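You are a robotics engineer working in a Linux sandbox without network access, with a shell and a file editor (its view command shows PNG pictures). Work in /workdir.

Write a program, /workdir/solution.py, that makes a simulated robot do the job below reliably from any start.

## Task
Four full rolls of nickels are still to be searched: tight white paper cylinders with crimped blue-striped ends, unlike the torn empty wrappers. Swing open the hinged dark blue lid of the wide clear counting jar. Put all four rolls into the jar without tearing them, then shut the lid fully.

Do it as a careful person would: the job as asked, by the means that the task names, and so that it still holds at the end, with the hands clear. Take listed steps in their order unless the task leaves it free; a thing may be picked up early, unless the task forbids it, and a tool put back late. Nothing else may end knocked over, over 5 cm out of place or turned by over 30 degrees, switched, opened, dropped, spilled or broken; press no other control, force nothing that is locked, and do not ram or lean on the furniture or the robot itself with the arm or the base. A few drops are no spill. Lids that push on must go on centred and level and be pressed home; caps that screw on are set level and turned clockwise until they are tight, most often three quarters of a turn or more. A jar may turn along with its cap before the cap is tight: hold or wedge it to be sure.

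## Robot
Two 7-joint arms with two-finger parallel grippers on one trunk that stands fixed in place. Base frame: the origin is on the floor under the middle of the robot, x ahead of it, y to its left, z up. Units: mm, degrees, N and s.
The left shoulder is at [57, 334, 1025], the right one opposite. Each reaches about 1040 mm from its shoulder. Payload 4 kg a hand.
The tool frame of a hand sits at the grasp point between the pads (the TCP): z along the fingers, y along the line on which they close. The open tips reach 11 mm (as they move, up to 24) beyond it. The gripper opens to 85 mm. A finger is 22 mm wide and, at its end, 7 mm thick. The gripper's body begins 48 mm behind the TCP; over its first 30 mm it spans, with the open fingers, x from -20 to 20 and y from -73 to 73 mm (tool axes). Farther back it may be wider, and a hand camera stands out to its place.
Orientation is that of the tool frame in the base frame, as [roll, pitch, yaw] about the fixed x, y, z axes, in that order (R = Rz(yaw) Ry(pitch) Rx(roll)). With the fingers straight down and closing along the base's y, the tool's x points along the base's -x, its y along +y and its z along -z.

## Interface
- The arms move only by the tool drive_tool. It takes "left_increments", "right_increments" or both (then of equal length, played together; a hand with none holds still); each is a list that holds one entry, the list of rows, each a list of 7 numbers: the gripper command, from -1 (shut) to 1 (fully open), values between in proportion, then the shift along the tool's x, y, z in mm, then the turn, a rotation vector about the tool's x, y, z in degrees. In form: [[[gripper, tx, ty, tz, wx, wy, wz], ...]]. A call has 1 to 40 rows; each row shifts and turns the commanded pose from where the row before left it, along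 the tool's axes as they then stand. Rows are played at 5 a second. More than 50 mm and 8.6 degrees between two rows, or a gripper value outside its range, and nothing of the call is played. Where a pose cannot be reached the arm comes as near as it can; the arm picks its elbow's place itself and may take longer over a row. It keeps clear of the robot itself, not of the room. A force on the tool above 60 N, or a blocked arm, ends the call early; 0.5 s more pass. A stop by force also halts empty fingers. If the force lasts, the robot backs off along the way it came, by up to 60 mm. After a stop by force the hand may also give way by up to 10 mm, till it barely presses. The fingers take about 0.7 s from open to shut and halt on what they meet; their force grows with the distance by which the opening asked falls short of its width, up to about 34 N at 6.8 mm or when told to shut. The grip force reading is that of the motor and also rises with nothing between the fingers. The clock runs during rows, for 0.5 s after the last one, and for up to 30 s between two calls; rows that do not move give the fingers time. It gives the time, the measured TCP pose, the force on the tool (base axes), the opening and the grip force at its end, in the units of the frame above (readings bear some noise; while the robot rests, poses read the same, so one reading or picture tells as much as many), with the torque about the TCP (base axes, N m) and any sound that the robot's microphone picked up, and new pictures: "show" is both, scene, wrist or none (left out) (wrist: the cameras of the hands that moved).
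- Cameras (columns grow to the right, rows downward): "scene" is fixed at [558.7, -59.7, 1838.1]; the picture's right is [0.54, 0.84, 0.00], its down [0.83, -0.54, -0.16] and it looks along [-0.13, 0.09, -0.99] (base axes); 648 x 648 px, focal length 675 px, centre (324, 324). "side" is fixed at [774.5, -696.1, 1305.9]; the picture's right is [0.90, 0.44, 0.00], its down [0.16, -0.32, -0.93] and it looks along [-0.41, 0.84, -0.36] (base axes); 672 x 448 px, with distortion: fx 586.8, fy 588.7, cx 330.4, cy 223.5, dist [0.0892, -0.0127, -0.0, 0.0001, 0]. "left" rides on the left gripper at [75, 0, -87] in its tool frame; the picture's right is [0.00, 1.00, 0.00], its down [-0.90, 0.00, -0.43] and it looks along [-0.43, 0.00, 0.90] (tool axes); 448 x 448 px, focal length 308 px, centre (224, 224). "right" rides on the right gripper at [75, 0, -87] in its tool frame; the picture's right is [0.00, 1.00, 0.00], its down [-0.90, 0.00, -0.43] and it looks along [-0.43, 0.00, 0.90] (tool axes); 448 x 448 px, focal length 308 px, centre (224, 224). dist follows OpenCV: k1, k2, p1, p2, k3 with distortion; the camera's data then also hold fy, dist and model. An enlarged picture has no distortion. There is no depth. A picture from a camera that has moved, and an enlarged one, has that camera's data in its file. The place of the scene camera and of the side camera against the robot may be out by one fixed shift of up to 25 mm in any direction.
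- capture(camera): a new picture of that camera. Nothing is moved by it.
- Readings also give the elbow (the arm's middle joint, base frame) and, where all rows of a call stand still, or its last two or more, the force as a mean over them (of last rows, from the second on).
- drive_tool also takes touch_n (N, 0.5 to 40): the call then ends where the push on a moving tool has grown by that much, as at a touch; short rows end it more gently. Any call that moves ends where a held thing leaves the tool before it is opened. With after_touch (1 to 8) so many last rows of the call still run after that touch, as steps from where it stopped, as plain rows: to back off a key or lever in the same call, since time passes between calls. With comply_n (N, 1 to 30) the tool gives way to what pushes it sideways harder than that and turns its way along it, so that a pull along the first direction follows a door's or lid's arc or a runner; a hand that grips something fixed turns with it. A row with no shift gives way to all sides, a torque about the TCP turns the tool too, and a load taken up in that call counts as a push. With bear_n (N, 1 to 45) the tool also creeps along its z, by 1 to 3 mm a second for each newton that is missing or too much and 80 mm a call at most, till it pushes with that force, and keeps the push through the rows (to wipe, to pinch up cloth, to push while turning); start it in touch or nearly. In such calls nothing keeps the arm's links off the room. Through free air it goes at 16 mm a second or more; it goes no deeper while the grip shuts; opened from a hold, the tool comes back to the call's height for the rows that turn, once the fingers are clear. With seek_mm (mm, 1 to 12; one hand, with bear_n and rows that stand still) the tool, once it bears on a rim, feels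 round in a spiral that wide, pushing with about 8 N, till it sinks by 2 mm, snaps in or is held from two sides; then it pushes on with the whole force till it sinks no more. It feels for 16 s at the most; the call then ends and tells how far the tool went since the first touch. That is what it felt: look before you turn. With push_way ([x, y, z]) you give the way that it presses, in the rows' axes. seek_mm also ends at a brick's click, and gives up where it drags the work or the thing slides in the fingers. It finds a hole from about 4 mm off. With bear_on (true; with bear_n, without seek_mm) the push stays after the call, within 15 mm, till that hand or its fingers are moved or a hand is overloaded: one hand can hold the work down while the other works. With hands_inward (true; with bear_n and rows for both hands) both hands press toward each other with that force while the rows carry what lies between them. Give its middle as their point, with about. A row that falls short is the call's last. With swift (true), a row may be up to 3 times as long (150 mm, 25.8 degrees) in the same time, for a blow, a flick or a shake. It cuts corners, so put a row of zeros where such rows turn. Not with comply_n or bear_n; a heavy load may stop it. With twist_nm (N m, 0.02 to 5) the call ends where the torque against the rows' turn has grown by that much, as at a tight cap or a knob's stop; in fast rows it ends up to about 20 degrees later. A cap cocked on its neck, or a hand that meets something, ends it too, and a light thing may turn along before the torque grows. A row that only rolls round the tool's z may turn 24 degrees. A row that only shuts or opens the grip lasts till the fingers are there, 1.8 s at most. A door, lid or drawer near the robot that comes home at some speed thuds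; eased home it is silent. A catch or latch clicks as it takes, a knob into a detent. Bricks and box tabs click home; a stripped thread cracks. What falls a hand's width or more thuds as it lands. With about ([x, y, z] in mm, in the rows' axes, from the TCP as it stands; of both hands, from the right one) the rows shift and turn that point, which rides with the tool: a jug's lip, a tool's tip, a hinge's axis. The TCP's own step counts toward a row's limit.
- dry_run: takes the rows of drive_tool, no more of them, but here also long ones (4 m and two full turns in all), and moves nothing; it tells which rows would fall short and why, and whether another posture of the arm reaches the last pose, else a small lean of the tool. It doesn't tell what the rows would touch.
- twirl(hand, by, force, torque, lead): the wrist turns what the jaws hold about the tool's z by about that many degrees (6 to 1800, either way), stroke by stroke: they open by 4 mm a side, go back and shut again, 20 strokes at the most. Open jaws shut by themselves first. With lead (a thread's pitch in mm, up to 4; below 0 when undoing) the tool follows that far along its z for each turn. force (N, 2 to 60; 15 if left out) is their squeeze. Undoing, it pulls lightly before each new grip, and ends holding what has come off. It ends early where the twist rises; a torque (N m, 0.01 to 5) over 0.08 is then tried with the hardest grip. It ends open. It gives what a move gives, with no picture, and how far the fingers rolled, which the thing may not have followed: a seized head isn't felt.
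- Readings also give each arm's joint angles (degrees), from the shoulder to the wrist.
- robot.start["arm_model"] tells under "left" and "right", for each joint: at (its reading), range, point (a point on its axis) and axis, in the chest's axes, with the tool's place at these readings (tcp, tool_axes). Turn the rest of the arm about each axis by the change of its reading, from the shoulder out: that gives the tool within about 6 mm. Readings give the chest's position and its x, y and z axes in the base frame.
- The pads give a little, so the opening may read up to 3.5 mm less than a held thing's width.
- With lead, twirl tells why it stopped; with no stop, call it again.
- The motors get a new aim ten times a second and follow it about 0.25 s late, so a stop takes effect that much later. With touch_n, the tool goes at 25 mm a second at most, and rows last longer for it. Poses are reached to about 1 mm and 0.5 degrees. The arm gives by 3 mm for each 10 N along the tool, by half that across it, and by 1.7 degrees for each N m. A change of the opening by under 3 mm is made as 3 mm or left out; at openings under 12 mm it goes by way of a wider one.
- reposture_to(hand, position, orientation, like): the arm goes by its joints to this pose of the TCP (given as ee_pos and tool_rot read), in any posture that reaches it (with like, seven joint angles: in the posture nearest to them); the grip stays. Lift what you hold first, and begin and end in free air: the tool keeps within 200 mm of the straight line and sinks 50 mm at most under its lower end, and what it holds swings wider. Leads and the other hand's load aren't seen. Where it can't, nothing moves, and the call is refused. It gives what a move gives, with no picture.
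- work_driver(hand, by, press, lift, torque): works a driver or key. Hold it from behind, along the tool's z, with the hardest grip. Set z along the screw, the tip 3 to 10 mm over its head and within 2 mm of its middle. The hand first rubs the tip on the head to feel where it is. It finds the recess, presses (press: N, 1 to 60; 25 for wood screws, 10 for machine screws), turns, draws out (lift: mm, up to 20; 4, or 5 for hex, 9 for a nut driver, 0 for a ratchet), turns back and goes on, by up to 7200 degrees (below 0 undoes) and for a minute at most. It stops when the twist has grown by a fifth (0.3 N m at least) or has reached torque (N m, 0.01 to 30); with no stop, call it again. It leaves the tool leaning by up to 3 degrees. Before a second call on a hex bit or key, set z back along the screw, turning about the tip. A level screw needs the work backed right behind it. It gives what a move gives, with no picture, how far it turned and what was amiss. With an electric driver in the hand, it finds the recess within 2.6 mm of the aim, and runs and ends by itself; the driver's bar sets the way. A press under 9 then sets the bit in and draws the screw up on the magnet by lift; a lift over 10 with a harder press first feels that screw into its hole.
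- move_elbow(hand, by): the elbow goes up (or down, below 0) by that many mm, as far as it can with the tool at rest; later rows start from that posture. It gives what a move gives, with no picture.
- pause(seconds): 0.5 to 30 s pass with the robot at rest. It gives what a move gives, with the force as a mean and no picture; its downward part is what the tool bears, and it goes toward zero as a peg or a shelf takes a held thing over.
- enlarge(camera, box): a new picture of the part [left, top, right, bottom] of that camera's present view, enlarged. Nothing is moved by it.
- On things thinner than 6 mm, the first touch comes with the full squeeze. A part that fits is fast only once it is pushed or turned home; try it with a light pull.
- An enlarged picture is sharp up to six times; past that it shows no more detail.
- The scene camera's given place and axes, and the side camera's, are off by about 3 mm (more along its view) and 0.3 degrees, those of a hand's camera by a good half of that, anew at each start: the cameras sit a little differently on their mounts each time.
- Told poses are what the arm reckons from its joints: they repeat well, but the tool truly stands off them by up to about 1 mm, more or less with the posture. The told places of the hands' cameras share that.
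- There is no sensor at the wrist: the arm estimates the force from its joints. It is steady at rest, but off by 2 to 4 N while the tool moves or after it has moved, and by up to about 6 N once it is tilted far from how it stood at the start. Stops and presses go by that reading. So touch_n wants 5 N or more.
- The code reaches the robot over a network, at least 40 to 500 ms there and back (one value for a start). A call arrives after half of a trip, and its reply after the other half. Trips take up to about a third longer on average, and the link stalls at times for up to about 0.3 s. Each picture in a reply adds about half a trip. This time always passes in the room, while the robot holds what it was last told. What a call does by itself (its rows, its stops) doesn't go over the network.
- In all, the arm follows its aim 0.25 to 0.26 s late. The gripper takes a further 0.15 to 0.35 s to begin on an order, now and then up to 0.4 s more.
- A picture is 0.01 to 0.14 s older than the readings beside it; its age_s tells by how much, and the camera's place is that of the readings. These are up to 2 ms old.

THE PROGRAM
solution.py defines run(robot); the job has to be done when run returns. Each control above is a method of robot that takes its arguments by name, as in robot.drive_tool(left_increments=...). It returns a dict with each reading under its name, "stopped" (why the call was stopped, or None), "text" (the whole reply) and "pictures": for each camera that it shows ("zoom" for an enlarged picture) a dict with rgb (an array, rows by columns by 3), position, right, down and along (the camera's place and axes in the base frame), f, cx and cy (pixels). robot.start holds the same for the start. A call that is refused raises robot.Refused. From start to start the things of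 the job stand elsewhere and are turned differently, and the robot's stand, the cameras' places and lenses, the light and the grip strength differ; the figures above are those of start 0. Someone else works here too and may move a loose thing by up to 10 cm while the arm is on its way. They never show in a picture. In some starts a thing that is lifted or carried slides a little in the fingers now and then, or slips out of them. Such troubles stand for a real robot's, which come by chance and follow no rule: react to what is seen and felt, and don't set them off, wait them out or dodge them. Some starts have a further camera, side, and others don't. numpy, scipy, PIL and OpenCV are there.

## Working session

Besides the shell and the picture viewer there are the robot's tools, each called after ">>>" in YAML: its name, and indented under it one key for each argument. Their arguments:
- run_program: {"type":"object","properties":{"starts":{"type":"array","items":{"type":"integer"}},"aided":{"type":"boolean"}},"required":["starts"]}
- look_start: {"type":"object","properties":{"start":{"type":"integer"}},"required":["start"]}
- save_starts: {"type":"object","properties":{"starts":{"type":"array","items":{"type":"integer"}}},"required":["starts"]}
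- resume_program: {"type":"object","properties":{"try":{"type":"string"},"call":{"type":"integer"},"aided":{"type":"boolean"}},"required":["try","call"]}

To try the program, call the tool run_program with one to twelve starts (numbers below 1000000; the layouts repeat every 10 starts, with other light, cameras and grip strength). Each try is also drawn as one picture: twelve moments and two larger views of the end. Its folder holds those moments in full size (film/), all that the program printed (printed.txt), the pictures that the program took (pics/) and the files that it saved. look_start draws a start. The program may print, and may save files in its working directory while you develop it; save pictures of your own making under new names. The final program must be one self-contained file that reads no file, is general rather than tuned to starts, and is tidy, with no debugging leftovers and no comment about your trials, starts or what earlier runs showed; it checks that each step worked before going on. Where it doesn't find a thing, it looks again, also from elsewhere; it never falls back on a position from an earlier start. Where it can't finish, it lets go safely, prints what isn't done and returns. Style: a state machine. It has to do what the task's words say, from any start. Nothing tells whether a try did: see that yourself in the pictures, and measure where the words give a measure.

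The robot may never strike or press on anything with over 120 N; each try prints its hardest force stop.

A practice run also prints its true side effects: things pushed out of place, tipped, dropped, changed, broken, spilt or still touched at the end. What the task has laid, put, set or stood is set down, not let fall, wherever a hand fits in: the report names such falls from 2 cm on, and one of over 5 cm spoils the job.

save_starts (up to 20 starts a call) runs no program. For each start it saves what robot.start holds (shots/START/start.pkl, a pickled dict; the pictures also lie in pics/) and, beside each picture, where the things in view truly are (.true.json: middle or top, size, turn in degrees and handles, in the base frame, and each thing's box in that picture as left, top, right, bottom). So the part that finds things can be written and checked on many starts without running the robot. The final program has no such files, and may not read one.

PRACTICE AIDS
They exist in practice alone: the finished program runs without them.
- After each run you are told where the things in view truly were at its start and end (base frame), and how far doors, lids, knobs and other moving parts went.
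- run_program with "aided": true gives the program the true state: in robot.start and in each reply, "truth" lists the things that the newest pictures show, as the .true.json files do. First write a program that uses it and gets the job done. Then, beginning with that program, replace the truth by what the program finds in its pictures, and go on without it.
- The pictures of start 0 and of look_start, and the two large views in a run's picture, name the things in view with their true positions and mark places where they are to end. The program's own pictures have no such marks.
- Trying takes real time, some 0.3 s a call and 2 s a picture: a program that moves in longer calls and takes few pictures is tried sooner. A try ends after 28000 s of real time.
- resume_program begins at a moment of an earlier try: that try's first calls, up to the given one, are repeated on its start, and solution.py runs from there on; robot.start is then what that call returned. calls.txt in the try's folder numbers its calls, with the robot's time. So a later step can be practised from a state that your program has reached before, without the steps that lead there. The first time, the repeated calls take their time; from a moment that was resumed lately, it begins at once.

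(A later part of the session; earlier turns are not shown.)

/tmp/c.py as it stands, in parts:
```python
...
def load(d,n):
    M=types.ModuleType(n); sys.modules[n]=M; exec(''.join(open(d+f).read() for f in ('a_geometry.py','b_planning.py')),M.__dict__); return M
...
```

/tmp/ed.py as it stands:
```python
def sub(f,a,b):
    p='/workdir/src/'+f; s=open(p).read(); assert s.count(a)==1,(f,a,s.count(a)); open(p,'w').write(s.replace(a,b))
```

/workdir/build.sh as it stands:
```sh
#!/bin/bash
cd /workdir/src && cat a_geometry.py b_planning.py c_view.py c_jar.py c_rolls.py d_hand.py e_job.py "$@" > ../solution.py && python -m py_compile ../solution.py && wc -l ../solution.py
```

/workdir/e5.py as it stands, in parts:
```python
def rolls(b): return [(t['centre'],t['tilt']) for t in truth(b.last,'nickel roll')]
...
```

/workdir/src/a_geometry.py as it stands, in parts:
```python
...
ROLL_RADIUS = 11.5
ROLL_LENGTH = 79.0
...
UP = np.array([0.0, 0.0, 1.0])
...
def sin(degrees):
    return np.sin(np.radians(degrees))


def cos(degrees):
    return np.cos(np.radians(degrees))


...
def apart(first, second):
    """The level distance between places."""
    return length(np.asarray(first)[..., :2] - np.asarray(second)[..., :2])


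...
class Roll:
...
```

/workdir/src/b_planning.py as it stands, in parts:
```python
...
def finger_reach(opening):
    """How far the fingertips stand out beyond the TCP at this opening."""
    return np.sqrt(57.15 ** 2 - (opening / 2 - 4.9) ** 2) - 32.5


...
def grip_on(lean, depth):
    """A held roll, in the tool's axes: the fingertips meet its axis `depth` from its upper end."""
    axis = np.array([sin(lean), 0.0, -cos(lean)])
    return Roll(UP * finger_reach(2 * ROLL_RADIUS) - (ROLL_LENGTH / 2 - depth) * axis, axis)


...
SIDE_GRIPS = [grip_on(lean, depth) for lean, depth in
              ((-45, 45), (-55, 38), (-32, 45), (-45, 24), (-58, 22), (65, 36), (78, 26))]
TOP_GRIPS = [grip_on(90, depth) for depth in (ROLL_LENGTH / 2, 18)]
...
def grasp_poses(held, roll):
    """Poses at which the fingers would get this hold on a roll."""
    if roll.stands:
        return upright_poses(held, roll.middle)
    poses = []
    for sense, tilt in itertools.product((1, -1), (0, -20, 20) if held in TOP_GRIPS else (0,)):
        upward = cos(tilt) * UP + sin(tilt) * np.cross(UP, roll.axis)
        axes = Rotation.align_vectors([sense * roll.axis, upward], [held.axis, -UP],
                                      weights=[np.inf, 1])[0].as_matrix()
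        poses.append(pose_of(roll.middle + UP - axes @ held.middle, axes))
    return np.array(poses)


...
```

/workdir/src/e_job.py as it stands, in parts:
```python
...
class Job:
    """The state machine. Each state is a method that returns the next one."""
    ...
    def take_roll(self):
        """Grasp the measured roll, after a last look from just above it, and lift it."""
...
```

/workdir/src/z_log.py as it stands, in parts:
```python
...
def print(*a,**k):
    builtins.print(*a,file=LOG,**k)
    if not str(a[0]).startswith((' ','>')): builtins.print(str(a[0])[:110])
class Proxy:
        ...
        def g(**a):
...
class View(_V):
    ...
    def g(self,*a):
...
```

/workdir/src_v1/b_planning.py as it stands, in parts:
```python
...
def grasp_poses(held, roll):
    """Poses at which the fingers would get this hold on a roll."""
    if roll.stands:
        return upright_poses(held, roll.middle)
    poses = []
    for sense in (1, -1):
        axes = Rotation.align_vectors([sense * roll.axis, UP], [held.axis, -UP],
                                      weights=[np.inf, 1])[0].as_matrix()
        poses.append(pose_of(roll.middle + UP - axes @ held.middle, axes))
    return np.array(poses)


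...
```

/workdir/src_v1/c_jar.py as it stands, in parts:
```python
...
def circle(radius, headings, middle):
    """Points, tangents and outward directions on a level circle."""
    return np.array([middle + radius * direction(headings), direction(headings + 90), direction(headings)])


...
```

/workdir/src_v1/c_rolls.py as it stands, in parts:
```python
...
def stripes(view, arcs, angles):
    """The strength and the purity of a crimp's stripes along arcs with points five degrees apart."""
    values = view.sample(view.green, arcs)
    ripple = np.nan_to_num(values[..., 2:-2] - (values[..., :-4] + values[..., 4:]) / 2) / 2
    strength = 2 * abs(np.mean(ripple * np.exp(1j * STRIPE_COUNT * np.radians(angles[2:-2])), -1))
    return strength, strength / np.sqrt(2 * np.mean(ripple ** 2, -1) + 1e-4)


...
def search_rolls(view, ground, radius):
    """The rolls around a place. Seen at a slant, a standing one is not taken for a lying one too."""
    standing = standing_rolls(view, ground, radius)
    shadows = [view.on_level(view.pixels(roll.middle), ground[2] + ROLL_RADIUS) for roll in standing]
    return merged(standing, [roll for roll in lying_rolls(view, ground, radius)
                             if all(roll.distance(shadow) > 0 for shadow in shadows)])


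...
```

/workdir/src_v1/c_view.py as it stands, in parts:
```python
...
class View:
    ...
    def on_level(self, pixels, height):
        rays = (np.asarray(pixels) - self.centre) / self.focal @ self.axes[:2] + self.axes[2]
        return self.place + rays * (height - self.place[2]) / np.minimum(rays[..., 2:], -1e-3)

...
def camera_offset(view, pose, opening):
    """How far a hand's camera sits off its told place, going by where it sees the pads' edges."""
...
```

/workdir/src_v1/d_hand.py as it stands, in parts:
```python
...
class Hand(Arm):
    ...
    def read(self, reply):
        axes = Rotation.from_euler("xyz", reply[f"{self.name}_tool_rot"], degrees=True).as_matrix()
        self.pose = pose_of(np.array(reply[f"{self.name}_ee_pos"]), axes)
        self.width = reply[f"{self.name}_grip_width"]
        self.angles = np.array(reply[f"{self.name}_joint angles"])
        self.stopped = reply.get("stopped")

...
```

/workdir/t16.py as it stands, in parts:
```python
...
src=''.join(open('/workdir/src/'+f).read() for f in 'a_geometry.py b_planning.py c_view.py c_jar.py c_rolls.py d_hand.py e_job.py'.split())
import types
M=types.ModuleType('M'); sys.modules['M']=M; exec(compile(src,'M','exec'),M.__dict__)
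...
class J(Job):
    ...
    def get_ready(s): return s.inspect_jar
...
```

```bash
cd /workdir; cat > /tmp/p2.py <<'EOF'
import sys; sys.path.insert(0,'/tmp')
from ed import sub
B='b_planning.py'; E='e_job.py'; A='a_geometry.py'
sub(B,'''    for sense, tilt in itertools.product((1, -1), (0, -20, 20) if held in TOP_GRIPS else (0,)):
        upward = cos(tilt) * UP + sin(tilt) * np.cross(UP, roll.axis)
        axes = Rotation.align_vectors([sense * roll.axis, upward], [held.axis, -UP],
''','''    for sense in (1, -1):
        axes = Rotation.align_vectors([sense * roll.axis, UP], [held.axis, -UP],
''')
sub(B,'''    """A held roll, in the tool's axes: the fingertips meet its axis `depth` from its upper end."""
    axis = np.array([sin(lean), 0.0, -cos(lean)])
    return Roll(UP * finger_reach(2 * ROLL_RADIUS) - (ROLL_LENGTH / 2 - depth) * axis, axis)
''','''    """A held roll, in the tool's axes: the fingers cross its axis `depth` from its upper end.

    Their corners reach well past the axis, or the roll would be squeezed out.
    """
    axis = np.array([sin(lean), 0.0, -cos(lean)])
    bite = max(7.7 - 11.0 * cos(lean), 0.0) / abs(sin(lean))
    return Roll(UP * (finger_reach(2 * ROLL_RADIUS) - bite) - (ROLL_LENGTH / 2 - depth) * axis, axis)
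''')
EOF
python /tmp/p2.py
cat > src/z_top.py <<'EOF'


_go=Job.grasps_on
ORDER=[[TOP_GRIPS[1]],[TOP_GRIPS[0]],[SIDE_GRIPS[6]],[TOP_GRIPS[1]],[SIDE_GRIPS[5],SIDE_GRIPS[4]]]
def grasps_on(self,roll,obstacles,shunned=()):
    """test only: lying rolls are moved with the steep grips"""
    done=self.__dict__.setdefault('topped',[0])
    G=list(_go(self,roll,obstacles,shunned))
    if not roll.stands and done[0]<len(ORDER) and self.tag=='take_roll':
        H=[g for g in G if g.held in ORDER[done[0]] and np.isfinite(g.cost)]
        if H: return H
    return G
Job.grasps_on=grasps_on
_sd=Job.set_down
def set_down(self):
    r=_sd(self)
    self.topped[0]+=1; print('   laid',self.rolls[-1].middle,self.rolls[-1].axis)
    return r
Job.set_down=set_down
EOF
./build.sh z_log.py z_top.py
```

```text
1688 ../solution.py
```

>>> run_program:
  starts: [110,118,112,116]
  aided: true

```text
start 110: the program ran to its end; ended at 588 s after 259 calls; force stops 0; side effects: none; picture: runs/032_start110/film.png
truly, at the start (base frame, mm): counting jar lid middle [447.0, -128.0, 897.0], turned to -0.0 degrees (shut 0.0, open 110.0); nickel roll middle [710.0, 81.0, 774.0], turned -90.0 degrees; counting jar middle [448.0, -128.0, 825.0], turned -95.0 degrees; nickel roll middle [715.0, 191.0, 774.0], turned -90.0 degrees; nickel roll middle [580.0, 80.0, 800.0], turned -90.0 degrees; nickel roll middle [580.0, 200.0, 800.0], turned -90.0 degrees; jar reset button middle [478.0, -131.0, 904.0], slid to -0.0 (shut 0.0, open 2.0); crimped wrapper end middle [580.0, 200.0, 833.0], turned -90.0 degrees; crimped wrapper end middle [580.0, 80.0, 833.0], turned -90.0 degrees
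truly, at the end (base frame, mm): counting jar lid middle [448.0, -128.0, 897.0], turned to -0.0 degrees (shut 0.0, open 110.0); nickel roll middle [467.0, -115.0, 804.0], turned -75.0 degrees; counting jar middle [449.0, -128.0, 825.0], turned -94.0 degrees; nickel roll middle [433.0, -143.0, 804.0], turned -60.0 degrees; nickel roll middle [432.0, -111.0, 804.0], turned -45.0 degrees; nickel roll middle [464.0, -146.0, 804.0], turned 150.0 degrees
truly, parts that move: counting jar lid turns from 0 (shut) to 110 (open) degrees: -0 at the start, -0 to 110 on the way, -0 at the end; jar reset button slides from 0 (shut) to 2 (open) mm: -0 at the start, -0 to -0 on the way, -0 at the end; right coin feeler slides from 0 (shut) to 5 (open) mm: -0 at the start, -0 to -0 on the way, -0 at the end; left coin feeler slides from 0 (shut) to 5 (open) mm: -0 at the start, -0 to -0 on the way, -0 at the end
Done: all four rolls are in the jar and its lid is shut.

start 118: the program ran to its end; ended at 526 s after 264 calls; force stops 0; side effects: none; picture: runs/032_start118/film.png
truly, at the start (base frame, mm): counting jar lid middle [536.0, -217.0, 897.0], turned to -0.0 degrees (shut 0.0, open 110.0); nickel roll middle [660.0, 31.0, 774.0], turned -90.0 degrees; counting jar middle [536.0, -218.0, 825.0], turned 173.0 degrees; nickel roll middle [665.0, 141.0, 774.0], turned -90.0 degrees; nickel roll middle [530.0, 30.0, 800.0], turned -90.0 degrees; nickel roll middle [530.0, 150.0, 800.0], turned -90.0 degrees; jar reset button middle [533.0, -248.0, 904.0], slid to -0.0 (shut 0.0, open 2.0); crimped wrapper end middle [530.0, 150.0, 833.0], turned -90.0 degrees; crimped wrapper end middle [530.0, 30.0, 833.0], turned -90.0 degrees
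truly, at the end (base frame, mm): counting jar lid middle [536.0, -217.0, 897.0], turned to -0.0 degrees (shut 0.0, open 110.0); nickel roll middle [519.0, -230.0, 804.0], turned 74.0 degrees; counting jar middle [536.0, -218.0, 825.0], turned 174.0 degrees; nickel roll middle [550.0, -237.0, 804.0], turned -134.0 degrees; nickel roll middle [553.0, -204.0, 804.0], turned -43.0 degrees; nickel roll middle [521.0, -201.0, 804.0], turned -17.0 degrees; jar reset button middle [532.0, -248.0, 904.0], slid to -0.0 (shut 0.0, open 2.0); right coin feeler middle [524.0, -217.0, 895.0], slid to -0.0 (shut 0.0, open 5.0); left coin feeler middle [547.0, -220.0, 895.0], slid to -0.0 (shut 0.0, open 5.0); crimped wrapper end middle [519.0, -230.0, 837.0], turned 74.0 degrees
truly, parts that move: counting jar lid turns from 0 (shut) to 110 (open) degrees: -0 at the start, -0 to 110 on the way, -0 at the end; jar reset button slides from 0 (shut) to 2 (open) mm: -0 at the start, -0 to -0 on the way, -0 at the end; right coin feeler slides from 0 (shut) to 5 (open) mm: -0 at the start, -0 to -0 on the way, -0 at the end; left coin feeler slides from 0 (shut) to 5 (open) mm: -0 at the start, -0 to -0 on the way, -0 at the end
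Done: all four rolls are in the jar and its lid is shut.

start 112: the program ran to its end; ended at 611 s after 292 calls; force stops 0; side effects: none; picture: runs/032_start112/film.png
truly, at the start (base frame, mm): counting jar lid middle [457.0, -255.0, 897.0], turned to -0.0 degrees (shut 0.0, open 110.0); nickel roll middle [660.0, 31.0, 774.0], turned -90.0 degrees; counting jar middle [456.0, -255.0, 825.0], turned 79.0 degrees; nickel roll middle [665.0, 141.0, 774.0], turned -90.0 degrees; nickel roll middle [530.0, 30.0, 800.0], turned -90.0 degrees; nickel roll middle [530.0, 150.0, 800.0], turned -90.0 degrees; jar reset button middle [426.0, -250.0, 904.0], slid to -0.0 (shut 0.0, open 2.0); crimped wrapper end middle [530.0, 150.0, 833.0], turned -90.0 degrees; crimped wrapper end middle [530.0, 30.0, 833.0], turned -90.0 degrees
truly, at the end (base frame, mm): counting jar lid middle [456.0, -255.0, 897.0], turned to -0.0 degrees (shut 0.0, open 110.0); nickel roll middle [475.0, -239.0, 804.0], turned 16.0 degrees; counting jar middle [455.0, -255.0, 825.0], turned 80.0 degrees; nickel roll middle [439.0, -232.0, 804.0], turned 136.0 degrees; nickel roll middle [468.0, -274.0, 804.0], turned -150.0 degrees; nickel roll middle [438.0, -266.0, 804.0], turned 0.0 degrees; left coin feeler middle [453.0, -266.0, 895.0], slid to -0.0 (shut 0.0, open 5.0); jar reset button middle [426.0, -249.0, 904.0], slid to -0.0 (shut 0.0, open 2.0); right coin feeler middle [457.0, -243.0, 895.0], slid to -0.0 (shut 0.0, open 5.0); crimped wrapper end middle [468.0, -274.0, 837.0], turned -150.0 degrees; crimped wrapper end middle [438.0, -266.0, 837.0], turned 0.0 degrees; crimped wrapper end middle [475.0, -239.0, 837.0], turned 16.0 degrees
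truly, parts that move: counting jar lid turns from 0 (shut) to 110 (open) degrees: -0 at the start, -0 to 110 on the way, -0 at the end; jar reset button slides from 0 (shut) to 2 (open) mm: -0 at the start, -0 to -0 on the way, -0 at the end; left coin feeler slides from 0 (shut) to 5 (open) mm: -0 at the start, -0 to -0 on the way, -0 at the end; right coin feeler slides from 0 (shut) to 5 (open) mm: -0 at the start, -0 to -0 on the way, -0 at the end; small loupe lens turns from 0 (shut) to -170 (open) degrees: -0 at the start, -0 to -0 on the way, -0 at the end
Done: all four rolls are in the jar and its lid is shut.

start 116: the program ran to its end; ended at 575 s after 260 calls; force stops 0; side effects: none; picture: runs/032_start116/film.png
truly, at the start (base frame, mm): counting jar lid middle [521.0, -186.0, 897.0], turned to -0.0 degrees (shut 0.0, open 110.0); nickel roll middle [660.0, -19.0, 774.0], turned -90.0 degrees; counting jar middle [520.0, -187.0, 825.0], turned 130.0 degrees; nickel roll middle [665.0, 91.0, 774.0], turned -90.0 degrees; nickel roll middle [530.0, -20.0, 800.0], turned -90.0 degrees; nickel roll middle [530.0, 100.0, 800.0], turned -90.0 degrees; crimped wrapper end middle [530.0, 100.0, 833.0], turned -90.0 degrees; jar reset button middle [497.0, -206.0, 904.0], slid to -0.0 (shut 0.0, open 2.0); crimped wrapper end middle [530.0, -20.0, 833.0], turned -90.0 degrees
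truly, at the end (base frame, mm): counting jar lid middle [521.0, -187.0, 897.0], turned to -0.0 degrees (shut 0.0, open 110.0); nickel roll middle [518.0, -211.0, 804.0], turned -16.0 degrees; counting jar middle [520.0, -188.0, 825.0], turned 129.0 degrees; nickel roll middle [496.0, -186.0, 804.0], turned 93.0 degrees; nickel roll middle [545.0, -190.0, 804.0], turned -30.0 degrees; nickel roll middle [523.0, -165.0, 804.0], turned 0.0 degrees; jar reset button middle [496.0, -207.0, 904.0], slid to -0.0 (shut 0.0, open 2.0); left coin feeler middle [527.0, -197.0, 895.0], slid to -0.0 (shut 0.0, open 5.0); right coin feeler middle [512.0, -179.0, 895.0], slid to -0.0 (shut 0.0, open 5.0)
truly, parts that move: counting jar lid turns from 0 (shut) to 110 (open) degrees: -0 at the start, -0 to 110 on the way, -0 at the end; jar reset button slides from 0 (shut) to 2 (open) mm: -0 at the start, -0 to -0 on the way, -0 at the end; right coin feeler slides from 0 (shut) to 5 (open) mm: -0 at the start, -0 to -0 on the way, -0 at the end; left coin feeler slides from 0 (shut) to 5 (open) mm: -0 at the start, -0 to -0 on the way, -0 at the end; small loupe lens turns from 0 (shut) to -170 (open) degrees: -0 at the start, -0 to -0 on the way, -0 at the end
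Done: all four rolls are in the jar and its lid is shut.
```

```bash
cd /workdir; for s in 110 118 112 116; do echo == $s; grep -v "^>\|   jar\|STOP.*changed by\|rolls" runs/032_start$s/log.txt | cut -c1-100 | awk '/FORE/{n++; if(n>3) next} {print}' ; done
```

```text
== 110
   grasp right 0 [579.4  73.4 850.   -0.  -15.  450. ] 50.0 0.0
   grasp right 0 [577.9 193.6 850.   -3.9 -14.5 435. ] 50.0 0.0
   grasp left 10 [ 689.3   80.4  792.6   -0.     0.  -179.8] 50.0 6.6
   laid [647.8 111.2 773.5] [ 0.9 -0.5  0. ]
   grasp left 9 [649.3 112.  792.6   0.   -0.  -30. ] 50.0 4.7
   laid [648.5 111.6 776.8] [ 0.9 -0.5  0. ]
   grasp right 8 [633.1 120.6 794.3 -10.4   5.9 150.4] 50.0 2.3
   laid [647.6 111.4 801.9] [-0. -0.  1.]
   grasp right 0 [645.7 108.6 850.  -15.    0.  360. ] 50.0 0.0
   grasp left 10 [736.7 191.1 792.6   0.    0.    0.2] 50.0 8.9
   STOP 186 stopped in row 9 (left hand): the held thing left the tool; the commanded pose is now th
   laid [648.  150.6 800. ] [ 1.  0. -0.]
   grasp right 6 [617.9 150.6 794.7 -32.   -0.1   0.2] 50.0 1.1
   laid [649.2 151.3 801.1] [-0.  0.  1.]
   grasp left 0 [646.9 148.9 850.  -15.    0.  360. ] 50.0 0.7
== 118
   grasp right 0 [523.4  29.6 848.3 -15.    0.  360. ] 50.0 0.0
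   grasp right 0 [527.3 143.9 848.3  -7.5 -13.  420. ] 50.0 0.0
   grasp right 10 [639.9  29.9 790.9  -0.   -0.  180. ] 50.0 5.5
   laid [595.    0.4 772.9] [0.9 0.5 0. ]
   grasp right 9 [595.1   0.8 790.9  -0.    0.   30.4] 50.0 4.7
   laid [597.5   0.2 783.9] [0.9 0.5 0. ]
   grasp left 8 [611.4   8.2 792.7  10.4   6.   29.9] 50.0 1.5
   FORE 147 [116. 116.] [   7.9  175.4 -124.8]
   FORE 148 [88. 88.] [   0.8  172.2 -121.5]
   laid [595.8 -78.8 807.5] [-0.  0.  1.]
   grasp right 1 [600.1 -87.6 848.3  10.6 -10.6 315. ] 50.0 0.9
   grasp left 10 [644.6 140.3 790.9  -0.    0.  180. ] 50.0 6.6
   laid [595.1 140.8 772.7] [ 1.  0. -0.]
   grasp right 6 [566.9 140.5 793.1 -32.    0.   -0. ] 50.0 1.1
   FORE 214 [131.  26.] [  51.9 -152.3 -102.2]
   laid [595.7 140.4 801.9] [0. 0. 1.]
   grasp right 1 [593.8 136.8 848.3  -0.  -15.  270. ] 50.0 0.3
== 112
   grasp left 0 [522.8  29.2 849.  -15.    0.  360. ] 50.0 0.1
   grasp right 1 [532.3 144.6 849.    7.5 -13.  300. ] 50.0 0.9
   CHECK failed [529.2 150.  800.6] 
   grasp right 1 [532.9 147.2 849.    7.5 -13.  300. ] 50.0 0.2
   CHECK failed [529.7 152.7 800.6] goes on
   grasp right 10 [637.8  33.8 791.7  -0.   -0.  179.8] 50.0 5.6
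   laid [594.8  27.8 773.6] [ 0.9  0.5 -0. ]
   grasp right 9 [590.5  30.2 791.7   0.   -0.   30. ] 50.0 4.7
   laid [594.4  27.9 775. ] [0.9 0.5 0. ]
   grasp left 8 [606.4  37.7 793.4  10.4   6.   30.1] 50.0 1.4
   laid [595.5  88.  801.6] [-0. -0.  1.]
   grasp right 0 [587.5  83.8 849.  -15.    0.  360. ] 50.0 0.7
   CHECK failed [ 454.  -251.8  761.1] 
   grasp left 10 [ 642.6  144.5  791.7   -0.    -0.  -180. ] 50.0 6.6
   laid [594.8 148.1 773.4] [ 1. -0.  0.]
   grasp right 6 [564.1 147.9 793.8 -32.    0.2  -0.4] 50.0 1.1
   CHECK failed [593.3 147.7 774.1] 
   grasp right 6 [563.3 151.5 793.8 -32.    0.1  -0.2] 50.0 0.4
   CHECK failed [592.5 151.4 774.1] goes on
   laid [594.6 147.7 802.2] [ 0. -0.  1.]
   grasp right 0 [583.4 161.8 849.  -15.    0.  360. ] 50.0 0.0
   FORE 259 [271. 267.] [ 112.1 -243.  -151.7]
   FORE 260 [272. 267.] [ 111.3 -242.1 -151. ]
   FORE 263 [270. 266.] [ 112.4 -243.3 -150.3]
== 116
   grasp left 0 [528.5 -15.2 847.4  -7.5  13.  300. ] 50.0 0.0
   grasp right 0 [525.3 100.2 847.4 -15.    0.  360. ] 50.0 0.7
   grasp right 10 [ 639.7  -19.9  790.    -0.    -0.  -180. ] 50.0 5.4
   laid [600.5  11.6 771.6] [0.9 0.5 0. ]
   grasp right 9 [600.1  10.6 790.   -0.    0.   30. ] 50.0 4.7
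   laid [600.1  11.2 773.8] [0.9 0.5 0. ]
   grasp left 8 [615.4  19.2 791.7  10.4   6.   30.1] 50.0 1.5
   laid [600.6  11.1 802.8] [0. 0. 1.]
   grasp left 0 [601.1  14.5 847.4   0.   15.  270. ] 50.0 0.0
   grasp left 10 [645.5  90.9 790.   -0.    0.  180. ] 50.0 5.6
   laid [599.6  52.1 772.9] [ 0.9 -0.5  0. ]
   grasp right 6 [577.3  65.2 792.1 -27.6  16.3 -30.6] 50.0 1.2
   laid [600.2  51.1 799.7] [ 0. -0.  1.]
   grasp right 1 [601.4  44.7 847.4   3.9 -14.5 285. ] 50.0 0.2
```

```bash
cd /workdir; grep -v "STOP.*changed by\|FORE" runs/032_start112/log.txt | cut -c1-120 | sed -n 1,75p; ls runs/032_start112 | head -30 | tr '\n' ' '
```

```text
> get_ready 0 0 r dev 95 [106, -14, 78, 86, 13, 97, 153]
> find_jar 6 16 r dev 1 
> inspect_jar 7 16 r dev 1 
   jar [ 455.1 -252.1  761.1] 349.5 0.0 in 0 0 err [-0.9  2.9  1.1] tilt 0 []
> find_rolls 12 24 r dev 25 
   rolls [([530.0, 32.0], 'S'), ([666.0, 144.0], 'L'), ([660.0, 33.0], 'L'), ([530.0, 152.0], 'S')]
> choose_roll 20 31 r dev 4 
> open_lid 20 31 r dev 4 
> inspect_jar 32 70 l dev 22 
   jar [ 454.3 -255.1  761.1] -10.6 110.0 in 0 0 err [-0.7 -0.1  1.1] tilt 0 []
> choose_roll 36 77 l dev 4 
> inspect_roll 36 77 l dev 4 
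   rolls [([529.0, 29.0], 'S'), ([530.0, 149.0], 'S'), ([666.0, 144.0], 'L'), ([660.0, 33.0], 'L')]
> take_roll 40 83 l dev 0 
   grasp left 0 [522.8  29.2 849.  -15.    0.  360. ] 50.0 0.1
> put_in_jar 50 101 l dev 7 
> inspect_jar 58 122 l dev 12 
   jar [ 453.8 -255.2  761.1] -11.0 110.0 in 1 1 err [-1.2 -0.2  1.1] tilt 0 [0]
> choose_roll 63 126 l dev 13 
> inspect_roll 63 126 l dev 13 
   rolls [([529.0, 150.0], 'S'), ([666.0, 144.0], 'L'), ([660.0, 33.0], 'L')]
> take_roll 67 133 l dev 10 
   grasp right 1 [532.3 144.6 849.    7.5 -13.  300. ] 50.0 0.9
   CHECK failed [529.2 150.  800.6] 
> choose_roll 73 146 r dev 3 
> inspect_roll 73 146 r dev 3 
   rolls [([530.0, 153.0], 'S'), ([666.0, 144.0], 'L'), ([660.0, 33.0], 'L')]
> take_roll 76 151 r dev 2 
   grasp right 1 [532.9 147.2 849.    7.5 -13.  300. ] 50.0 0.2
   CHECK failed [529.7 152.7 800.6] goes on
> put_in_jar 88 171 r dev 2 
> inspect_jar 96 191 r dev 18 
   jar [ 454.  -251.8  761.1] 350.0 110.0 in 2 2 err [-1.   3.2  1.1] tilt 0 [0, 0]
> choose_roll 100 195 r dev 13 
> inspect_roll 100 195 r dev 13 
   rolls [([664.0, 144.0], 'L'), ([659.0, 34.0], 'L')]
> take_roll 103 201 r dev 19 
   grasp right 10 [637.8  33.8 791.7  -0.   -0.  179.8] 50.0 5.6
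> set_down 114 225 r dev 39 
   laid [594.8  27.8 773.6] [ 0.9  0.5 -0. ]
> choose_roll 120 244 r dev 13 
> inspect_roll 120 244 r dev 13 
   rolls [([590.0, 30.0], 'L'), ([664.0, 144.0], 'L')]
> take_roll 124 248 r dev 12 
   grasp right 9 [590.5  30.2 791.7   0.   -0.   30. ] 50.0 4.7
> set_down 134 268 r dev 12 
   laid [594.4  27.9 775. ] [0.9 0.5 0. ]
> choose_roll 140 284 r dev 12 
> inspect_roll 140 284 r dev 12 
   rolls [([591.0, 29.0], 'L'), ([664.0, 144.0], 'L')]
> take_roll 143 286 r dev 17 
   grasp left 8 [606.4  37.7 793.4  10.4   6.   30.1] 50.0 1.4
> set_down 156 313 l dev 5 
   laid [595.5  88.  801.6] [-0. -0.  1.]
> choose_roll 160 331 l dev 55 
> inspect_roll 160 331 l dev 55 
   rolls [([594.0, 84.0], 'S'), ([664.0, 141.0], 'L')]
> take_roll 164 336 l dev 37 
   grasp right 0 [587.5  83.8 849.  -15.    0.  360. ] 50.0 0.7
> put_in_jar 177 364 r dev 9 
   CHECK failed [ 454.  -251.8  761.1] 
> inspect_jar 180 370 r dev 23 
   jar [ 453.8 -251.6  761.1] 350.3 110.0 in 2 2 err [-1.2  3.4  1.1] tilt 0 [0, 0]
> put_in_jar 185 374 r dev 26 
> inspect_jar 193 392 r dev 24 
   jar [ 453.6 -251.4  761.1] 350.1 110.0 in 3 3 err [-1.4  3.6  1.1] tilt 0 [0, 0, 0]
> choose_roll 197 394 r dev 27 
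> inspect_roll 197 394 r dev 27 
   rolls [([664.0, 144.0], 'L')]
> take_roll 201 402 r dev 28 
   grasp left 10 [ 642.6  144.5  791.7   -0.    -0.  -180. ] 50.0 6.6
> set_down 214 431 l dev 43 
   laid [594.8 148.1 773.4] [ 1. -0.  0.]
> choose_roll 219 451 l dev 3 
> inspect_roll 219 451 l dev 3 
calls.txt film film.png log.txt pics printed.txt solution.py view_001_get_ready.pkl view_002_get_ready.pkl view_007_find_jar.pkl view_010_inspect_jar.pkl view_011_inspect_jar.pkl view_012_inspect_jar.pkl view_015_find_rolls.pkl view_016_find_rolls.pkl view_017_find_rolls.pkl view_018_find_rolls.pkl view_019_find_rolls.pkl view_020_find_rolls.pkl view_023_open_lid.pkl view_034_inspect_jar.pkl view_035_inspect_jar.pkl view_036_inspect_jar.pkl view_039_inspect_roll.pkl view_040_inspect_roll.pkl view_042_take_roll.pkl view_043_take_roll.pkl view_053_put_in_jar.pkl view_061_inspect_jar.pkl view_062_inspect_jar.pkl 
```

```bash
cd /workdir; ls runs/032_start112/*take_roll* | tr '\n' ' '; cat > t22.py <<'EOF'
import sys; sys.argv=['x','1','0']
exec(open('t16.py').read().split("seed=int")[0])
import cv2
np.set_printoptions(suppress=True,precision=2)
ims=[]
for f in sorted(glob.glob('runs/032_start112/view_*take_roll.pkl')+glob.glob('runs/032_start112/view_*get_ready.pkl')):
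    p=pickle.load(open(f,'rb')); bgr=cv2.imdecode(p['rgb'],1); p['rgb']=bgr[...,::-1]
    v=View(p,p['offset'])
    if 'get_ready' in f: print(f,p['hand'],camera_offset(v,p['pose'],p['width'])); continue
    if abs(v.focal-308)<40 and abs(v.centre[0]-224)<3: continue
    T=[t for t in p['truth'] if t['name']=='nickel roll']; c=v.on_level(v.size/2,790)
    t=min(T,key=lambda t:apart(t['centre'],c))
    g=np.r_[t['centre'][:2],761.1]
    print(f[-22:],p['hand'],p['offset'],t['centre'],[(r.middle,r.stands) for r in search_rolls(v,g,70.)])
    ims.append(cv2.resize(bgr,(300,300)))
while len(ims)%4: ims.append(ims[0]*0)
cv2.imwrite('v/m112.png',np.vstack([np.hstack(ims[i:i+4]) for i in range(0,len(ims),4)]))
EOF
python t22.py
```

```text
runs/032_start112/view_042_take_roll.pkl runs/032_start112/view_043_take_roll.pkl runs/032_start112/view_072_take_roll.pkl runs/032_start112/view_073_take_roll.pkl runs/032_start112/view_079_take_roll.pkl runs/032_start112/view_080_take_roll.pkl runs/032_start112/view_106_take_roll.pkl runs/032_start112/view_107_take_roll.pkl runs/032_start112/view_126_take_roll.pkl runs/032_start112/view_127_take_roll.pkl runs/032_start112/view_147_take_roll.pkl runs/032_start112/view_148_take_roll.pkl runs/032_start112/view_169_take_roll.pkl runs/032_start112/view_170_take_roll.pkl runs/032_start112/view_206_take_roll.pkl runs/032_start112/view_207_take_roll.pkl runs/032_start112/view_227_take_roll.pkl runs/032_start112/view_228_take_roll.pkl runs/032_start112/view_234_take_roll.pkl runs/032_start112/view_235_take_roll.pkl runs/032_start112/view_252_take_roll.pkl runs/032_start112/view_253_take_roll.pkl runs/032_start112/view_001_get_ready.pkl right [-1.06  0.64 -1.4 ]
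runs/032_start112/view_002_get_ready.pkl right [-0.  0.  0.]
view_043_take_roll.pkl left [ 0.3   1.34 -1.88] [530.0, 30.0, 800.0] [(array([529.35,  29.45, 800.6 ]), np.True_)]
view_073_take_roll.pkl right [-1.06  0.64 -1.4 ] [530.0, 150.0, 800.0] []
view_080_take_roll.pkl right [-1.06  0.64 -1.4 ] [530.0, 150.0, 800.0] []
view_107_take_roll.pkl right [-1.06  0.64 -1.4 ] [660.0, 31.0, 774.0] [(array([658.49,  30.58, 774.1 ]), np.False_)]
view_127_take_roll.pkl right [-1.06  0.64 -1.4 ] [593.0, 27.0, 771.0] [(array([593.16,  30.23, 774.1 ]), np.False_)]
view_148_take_roll.pkl left [ 0.3   1.34 -1.88] [593.0, 26.0, 771.0] [(array([595.69,  27.25, 774.1 ]), np.False_)]
view_170_take_roll.pkl right [-1.06  0.64 -1.4 ] [595.0, 84.0, 800.0] [(array([593.72,  85.83, 800.6 ]), np.True_)]
view_207_take_roll.pkl left [ 0.3   1.34 -1.88] [665.0, 141.0, 774.0] [(array([663.46, 141.64, 774.1 ]), np.False_)]
view_228_take_roll.pkl right [-1.06  0.64 -1.4 ] [593.0, 148.0, 771.0] []
view_235_take_roll.pkl right [-1.06  0.64 -1.4 ] [593.0, 148.0, 771.0] []
view_253_take_roll.pkl right [-1.06  0.64 -1.4 ] [591.0, 160.0, 801.0] [(array([589.83, 161.43, 800.6 ]), np.True_)]
```

View /workdir/v/m112.png

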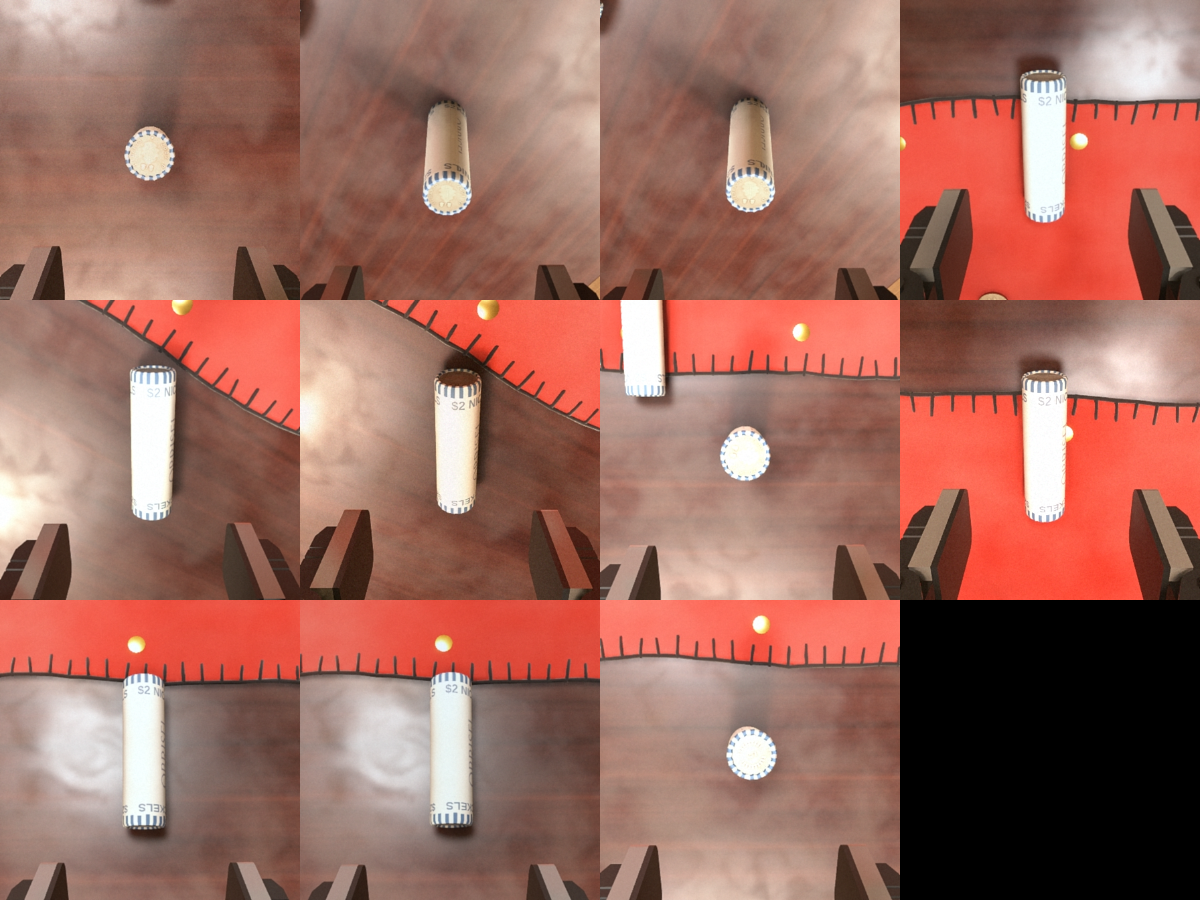

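```bash
cd /workdir; cat > t23.py <<'EOF'
import sys; sys.argv=['x','1','0']
src=open('t16.py').read().split("seed=int")[0]
src=src.replace("import types","src=src.replace('        if stripes(view, top + crimp, angles)[1] > 0.74:','        DBG.append((\"S\",top,stripes(view, top + crimp, angles)));\\n        if stripes(view, top + crimp, angles)[1] > 0.74:').replace('        if np.mean(sides > 0.1) > 0.7 and','        DBG.append((\"L\",best,np.mean(sides > 0.1),purity));\\n        if np.mean(sides > 0.1) > 0.7 and')+'\\nDBG=[]'\nimport types")
exec(src)
import cv2
np.set_printoptions(suppress=True,precision=2,linewidth=200)
for n in (43,73,80,127,228,235):
    f='runs/032_start112/view_%03d_take_roll.pkl'%n
    p=pickle.load(open(f,'rb')); bgr=cv2.imdecode(p['rgb'],1); p['rgb']=bgr[...,::-1]
    v=View(p,p['offset'])
    T=[t for t in p['truth'] if t['name']=='nickel roll']; c=v.on_level(v.size/2,790)
    t=min(T,key=lambda t:apart(t['centre'],c))
    for z in (761.1,759):
        DBG.clear(); search_rolls(v,np.r_[t['centre'][:2],z],70.)
        for d in DBG:
            if apart(d[1],t['centre'])<8: print(n,z,d[0],d[1],*[np.ravel(x) for x in d[2:]])
EOF
python t23.py
```

```text
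43 761.1 S [529.35  29.45 840.1 ] [0.17 0.92]
43 759 S [528.98  29.5  838.  ] [0.16 0.9 ]
73 761.1 S [530.41 151.72 840.1 ] [0.13 0.74]
73 759 S [529.57 153.14 838.  ] [0.13 0.76]
80 761.1 S [530.53 151.64 840.1 ] [0.14 0.72]
80 759 S [529.73 153.06 838.  ] [0.13 0.75]
127 761.1 L [593.16  30.23 774.1   29.81] [1.] [0.94 0.96 0.94 0.86 0.9  0.93]
127 759 L [592.78  29.89 772.    30.04] [1.] [0.96 0.97 0.7  0.9  0.93 0.95]
228 761.1 L [591.78 151.72 774.1    0.94] [0.54] [0.97 0.98 0.86 0.82 0.77 0.82]
228 759 L [592.26 150.98 772.    -0.16] [0.64] [0.99 0.99 0.79 0.93 0.95 0.9 ]
235 761.1 L [591.53 150.76 774.1    0.04] [0.64] [0.97 0.99 0.93 0.82 0.9  0.87]
235 759 L [592.17 150.64 772.    -0.05] [0.71] [0.99 0.99 0.82 0.92 0.94 0.89]
```

```bash
cd /workdir; ls runs/*/view_*_inspect_roll.pkl | wc -l; ls runs/*/view_*_take_roll.pkl | wc -l; ls runs/*/view_*_find_rolls.pkl | wc -l; cat > t24.py <<'EOF'
import sys; part=int(sys.argv[1]); sys.argv=['x','1','0']
src=open('t16.py').read().split("seed=int")[0]
src=src.replace("import types","src=src.replace('        if stripes(view, top + crimp, angles)[1] > 0.74:','        DBG.append((\"S\",top,stripes(view, top + crimp, angles)));\\n        if stripes(view, top + crimp, angles)[1] > 0.74:').replace('        if np.mean(sides > 0.1) > 0.7 and','        DBG.append((\"L\",best,np.mean(sides > 0.1),purity));\\n        if np.mean(sides > 0.1) > 0.7 and')+'\\nDBG=[]'\nimport types")
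exec(src)
import cv2
cv2.setNumThreads(1)
rows=[]
F=sorted(glob.glob('runs/02[1-9]*/view_*_roll*.pkl')+glob.glob('runs/03*/view_*_roll*.pkl'))
t0=time.time()
rs=np.random.default_rng(0); rs.shuffle(F)
for f in F[part::2]:
    p=pickle.load(open(f,'rb'))
    if not p.get('truth'): continue
    if (abs(p['cx']-224)<6 and abs(p['cy']-224)<6 and p['f']<400) or (abs(p['cx']-324)<6 and abs(p['cy']-324)<6 and p['f']<800): continue
    bgr=cv2.imdecode(p['rgb'],1); p['rgb']=bgr[...,::-1]
    v=View(p,p['offset'])
    T=[t for t in p['truth'] if t['name']=='nickel roll']; c=v.on_level(v.size/2,790)
    DBG.clear(); search_rolls(v,np.r_[c[:2],760.5],70. if 'take' in f else 125.)
    for d in DBG:
        st=d[0]=='S'
        ds=[apart(d[1],t['centre']) for t in T if (t['centre'][2]>790)==st]
        da=[apart(d[1],t['centre']) for t in T]
        rows.append((f,d[0],min(ds+[999]),min(da+[999]),d[1],d[2:]))
    if time.time()-t0>540: break
pickle.dump(rows,open('/tmp/det%d.pkl'%part,'wb')); print(len({r[0] for r in rows}))
EOF
export OMP_NUM_THREADS=1; python t24.py 0 & python t24.py 1; wait
```

```text
1060
1266
764
504
532
```

```bash
cd /workdir; cat > t25.py <<'EOF'
import pickle,numpy as np
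import matplotlib
EOF
python -c "import matplotlib" 2>&1; cat > t25.py <<'EOF'
import pickle,numpy as np,cv2
R=pickle.load(open('/tmp/det0.pkl','rb'))+pickle.load(open('/tmp/det1.pkl','rb'))
np.set_printoptions(suppress=True,precision=2,linewidth=200)
S=[r for r in R if r[1]=='S']; L=[r for r in R if r[1]=='L']
b=np.r_[0,np.arange(.5,.9,.03),1.2]
print(b)
for name,m in (('true',lambda r:r[2]<5),('false',lambda r:r[3]>25),('near',lambda r:r[2]>=5 and r[3]<=25)):
    print(name,np.histogram([r[5][0][1] for r in S if m(r)],b)[0])
img=np.full((700,700,3),255,np.uint8)
for r in sorted(L,key=lambda r:r[2]<6):
    e=np.median(r[5][1],-1).ravel(); s=r[5][0]+np.random.uniform(-.012,.012)
    col=(0,160,0) if r[2]<6 else (0,0,255) if r[3]>25 else (255,0,0)
    cv2.circle(img,(int(30+s*640),int(670-e.mean()*640)),2,col,-1 if e.min()>.5 else 1)
cv2.line(img,(int(30+.7*640),0),(int(30+.7*640),700),(0,0,0)); cv2.line(img,(0,int(670-.66*640)),(700,int(670-.66*640)),(0,0,0))
cv2.imwrite('v/sc.png',img)
for r in L:
    e=np.median(r[5][1],-1).ravel()
    if r[2]>=6 and e.mean()>.66 and e.min()>.5: print(r[0][5:],round(r[2]),round(r[3]),r[4],round(r[5][0],2),e)
print()
for r in S:
    if r[2]>=5 and r[5][0][1]>.68: print(r[0][5:],round(r[2]),round(r[3]),r[4],np.array(r[5][0]))
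EOF
python t25.py | cut -c1-150 | head -60
```

```text
Traceback (most recent call last):
  File "<string>", line 1, in <module>
    import matplotlib
ModuleNotFoundError: No module named 'matplotlib'
[0.   0.5  0.53 0.56 0.59 0.62 0.65 0.68 0.71 0.74 0.77 0.8  0.83 0.86 0.89 1.2 ]
true [  3   2   0   7   4   2   4   1   3   7   6   6  13  10 562]
false [5116  582  323   72   19   15    2    2    1    0    0    0    0    0    0]
near [359  33  18   7   6   7   0   1   5   1   0   1   2   0  19]
023_start38/view_067_find_rolls.pkl 306 7 [ 518.96 -240.11  773.5    76.5 ] 0.93 [0.76 0.9 ]
023_start38/view_090_find_rolls.pkl 309 11 [ 512.63 -240.45  773.5    62.78] 0.93 [0.78 0.8 ]
023_start38/view_436_find_rolls.pkl 999 16 [ 554.46 -223.93  773.5    75.96] 0.82 [0.81 0.51]
023_start38/view_177_find_rolls.pkl 307 7 [ 522.25 -243.22  773.5    79.29] 0.82 [0.79 0.82]
032_start116/view_016_find_rolls.pkl 19 19 [657.92 -37.55 773.5   -0.18] 1.0 [0.93 0.94]
023_start38/view_430_find_rolls.pkl 999 6 [ 521.56 -242.5   773.5    76.43] 0.79 [0.77 0.72]
023_start38/view_064_find_rolls.pkl 305 7 [ 518.95 -239.82  773.5    76.73] 0.93 [0.77 0.85]
023_start38/view_183_find_rolls.pkl 306 6 [ 524.5  -243.02  773.5    79.26] 0.82 [0.78 0.76]
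023_start38/view_070_find_rolls.pkl 305 7 [ 518.97 -239.92  773.5    76.73] 0.93 [0.73 0.87]
023_start38/view_309_find_rolls.pkl 410 7 [ 523.01 -244.15  773.5    79.35] 0.71 [0.77 0.7 ]
023_start38/view_202_find_rolls.pkl 310 12 [ 516.52 -243.81  773.5    66.44] 0.86 [0.69 0.82]
023_start38/view_191_find_rolls.pkl 306 7 [ 524.31 -243.63  773.5    79.63] 0.79 [0.77 0.73]
023_start38/view_466_find_rolls.pkl 999 11 [ 523.58 -248.39  773.5    85.27] 0.93 [0.67 0.75]
023_start38/view_102_find_rolls.pkl 307 10 [ 524.17 -243.97  773.5    88.93] 0.93 [0.83 0.82]
023_start38/view_078_find_rolls.pkl 305 7 [ 519.03 -239.91  773.5    76.39] 0.75 [0.76 0.6 ]
023_start38/view_180_find_rolls.pkl 306 6 [ 524.49 -242.98  773.5    79.27] 0.82 [0.79 0.77]
023_start38/view_332_find_rolls.pkl 414 11 [ 526.15 -249.25  773.5    88.64] 0.86 [0.67 0.68]
022_start48/view_118_take_roll.pkl 72 72 [736.66 150.51 773.5   14.61] 0.07 [0.89 0.55]
027_start13/view_017_find_rolls.pkl 6 6 [620.83 139.45 773.5   -0.51] 1.0 [0.98 0.96]
026_start57/view_026_find_rolls.pkl 17 17 [699.1   18.31 773.5  179.44] 0.96 [0.86 0.81]
026_start57/view_026_find_rolls.pkl 16 16 [703.88 128.86 773.5  179.69] 1.0 [0.83 0.84]
031_start110/view_017_find_rolls.pkl 385 265 [345.25 -42.57 773.5   89.62] 0.79 [0.71 0.66]

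028_start11/view_016_find_rolls.pkl 17 17 [525.83 -36.68 839.5 ] [0.17 0.96]
026_start57/view_027_find_rolls.pkl 17 17 [568.63  17.98 839.5 ] [0.15 0.92]
027_start13/view_016_find_rolls.pkl 20 20 [496.62  19.21 839.5 ] [0.23 0.95]
027_start4/view_095_take_roll.pkl 34 34 [ 505.55 -116.94  839.5 ] [0.15 0.69]
022_start44/view_126_take_roll.pkl 7 7 [ 455.8  -124.24  839.5 ] [0.13 0.73]
028_start9/view_016_find_rolls.pkl 9 9 [534.74  72.39 839.5 ] [0.17 0.96]
026_start55/view_016_find_rolls.pkl 16 16 [596.16  30.58 839.5 ] [0.18 0.95]
026_start51/view_016_find_rolls.pkl 11 11 [520.14 -24.75 839.5 ] [0.21 0.96]
022_start44/view_119_take_roll.pkl 8 8 [ 456.06 -124.77  839.5 ] [0.13 0.73]
026_start53/view_016_find_rolls.pkl 17 17 [490.2   16.26 839.5 ] [0.23 0.96]
023_start41/view_015_find_rolls.pkl 13 13 [517.97 -15.26 839.5 ] [0.17 0.95]
027_start3/view_016_find_rolls.pkl 14 14 [476.95  15.9  839.5 ] [0.11 0.94]
031_start115/view_016_find_rolls.pkl 20 20 [569.82  12.57 839.5 ] [0.27 0.96]
027_start13/view_094_take_roll.pkl 32 32 [384.55  42.41 839.5 ] [0.17 0.7 ]
022_start44/view_103_take_roll.pkl 8 8 [ 456.05 -124.96  839.5 ] [0.12 0.73]
031_start115/view_015_find_rolls.pkl 20 20 [569.88  12.41 839.5 ] [0.04 0.81]
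031_start115/view_015_find_rolls.pkl 20 20 [570.3  132.78 839.5 ] [0.04 0.73]
028_start7/view_016_find_rolls.pkl 15 15 [593.67  36.85 839.5 ] [0.17 0.96]
028_start5/view_016_find_rolls.pkl 18 18 [566.76  18.3  839.5 ] [0.12 0.93]
026_start59/view_016_find_rolls.pkl 20 20 [510.58  75.03 839.5 ] [0.22 0.93]
027_start4/view_102_take_roll.pkl 5 5 [ 511.98 -144.81  839.5 ] [0.15 0.69]
027_start4/view_102_take_roll.pkl 35 35 [ 505.66 -116.05  839.5 ] [0.16 0.73]
022_start49/view_016_find_rolls.pkl 16 16 [545.59  84.71 839.5 ] [0.19 0.95]
023_start36/view_015_find_rolls.pkl 14 14 [532.1   -5.96 839.5 ] [0.05 0.85]
023_start36/view_015_find_rolls.pkl 15 15 [532.82 114.7  839.5 ] [0.04 0.72]
031_start113/view_016_find_rolls.pkl 13 13 [468.22  24.57 839.5 ] [0.21 0.95]
022_start47/view_016_find_rolls.pkl 15 15 [570.23  41.57 839.5 ] [0.16 0.96]
026_start57/view_026_find_rolls.pkl 17 17 [568.63  18.01 839.5 ] [0.04 0.85]
026_start57/view_026_find_rolls.pkl 17 17 [568.88 137.72 839.5 ] [0.03 0.76]
021_start47/view_016_find_rolls.pkl 15 15 [570.23  41.57 839.5 ] [0.16 0.96]
032_start116/view_015_find_rolls.pkl 18 18 [525.28 -37.83 839.5 ] [0.06 0.9 ]
021_start45/view_016_find_rolls.pkl 18 18 [573.74  46.52 839.5 ] [0.18 0.96]
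```

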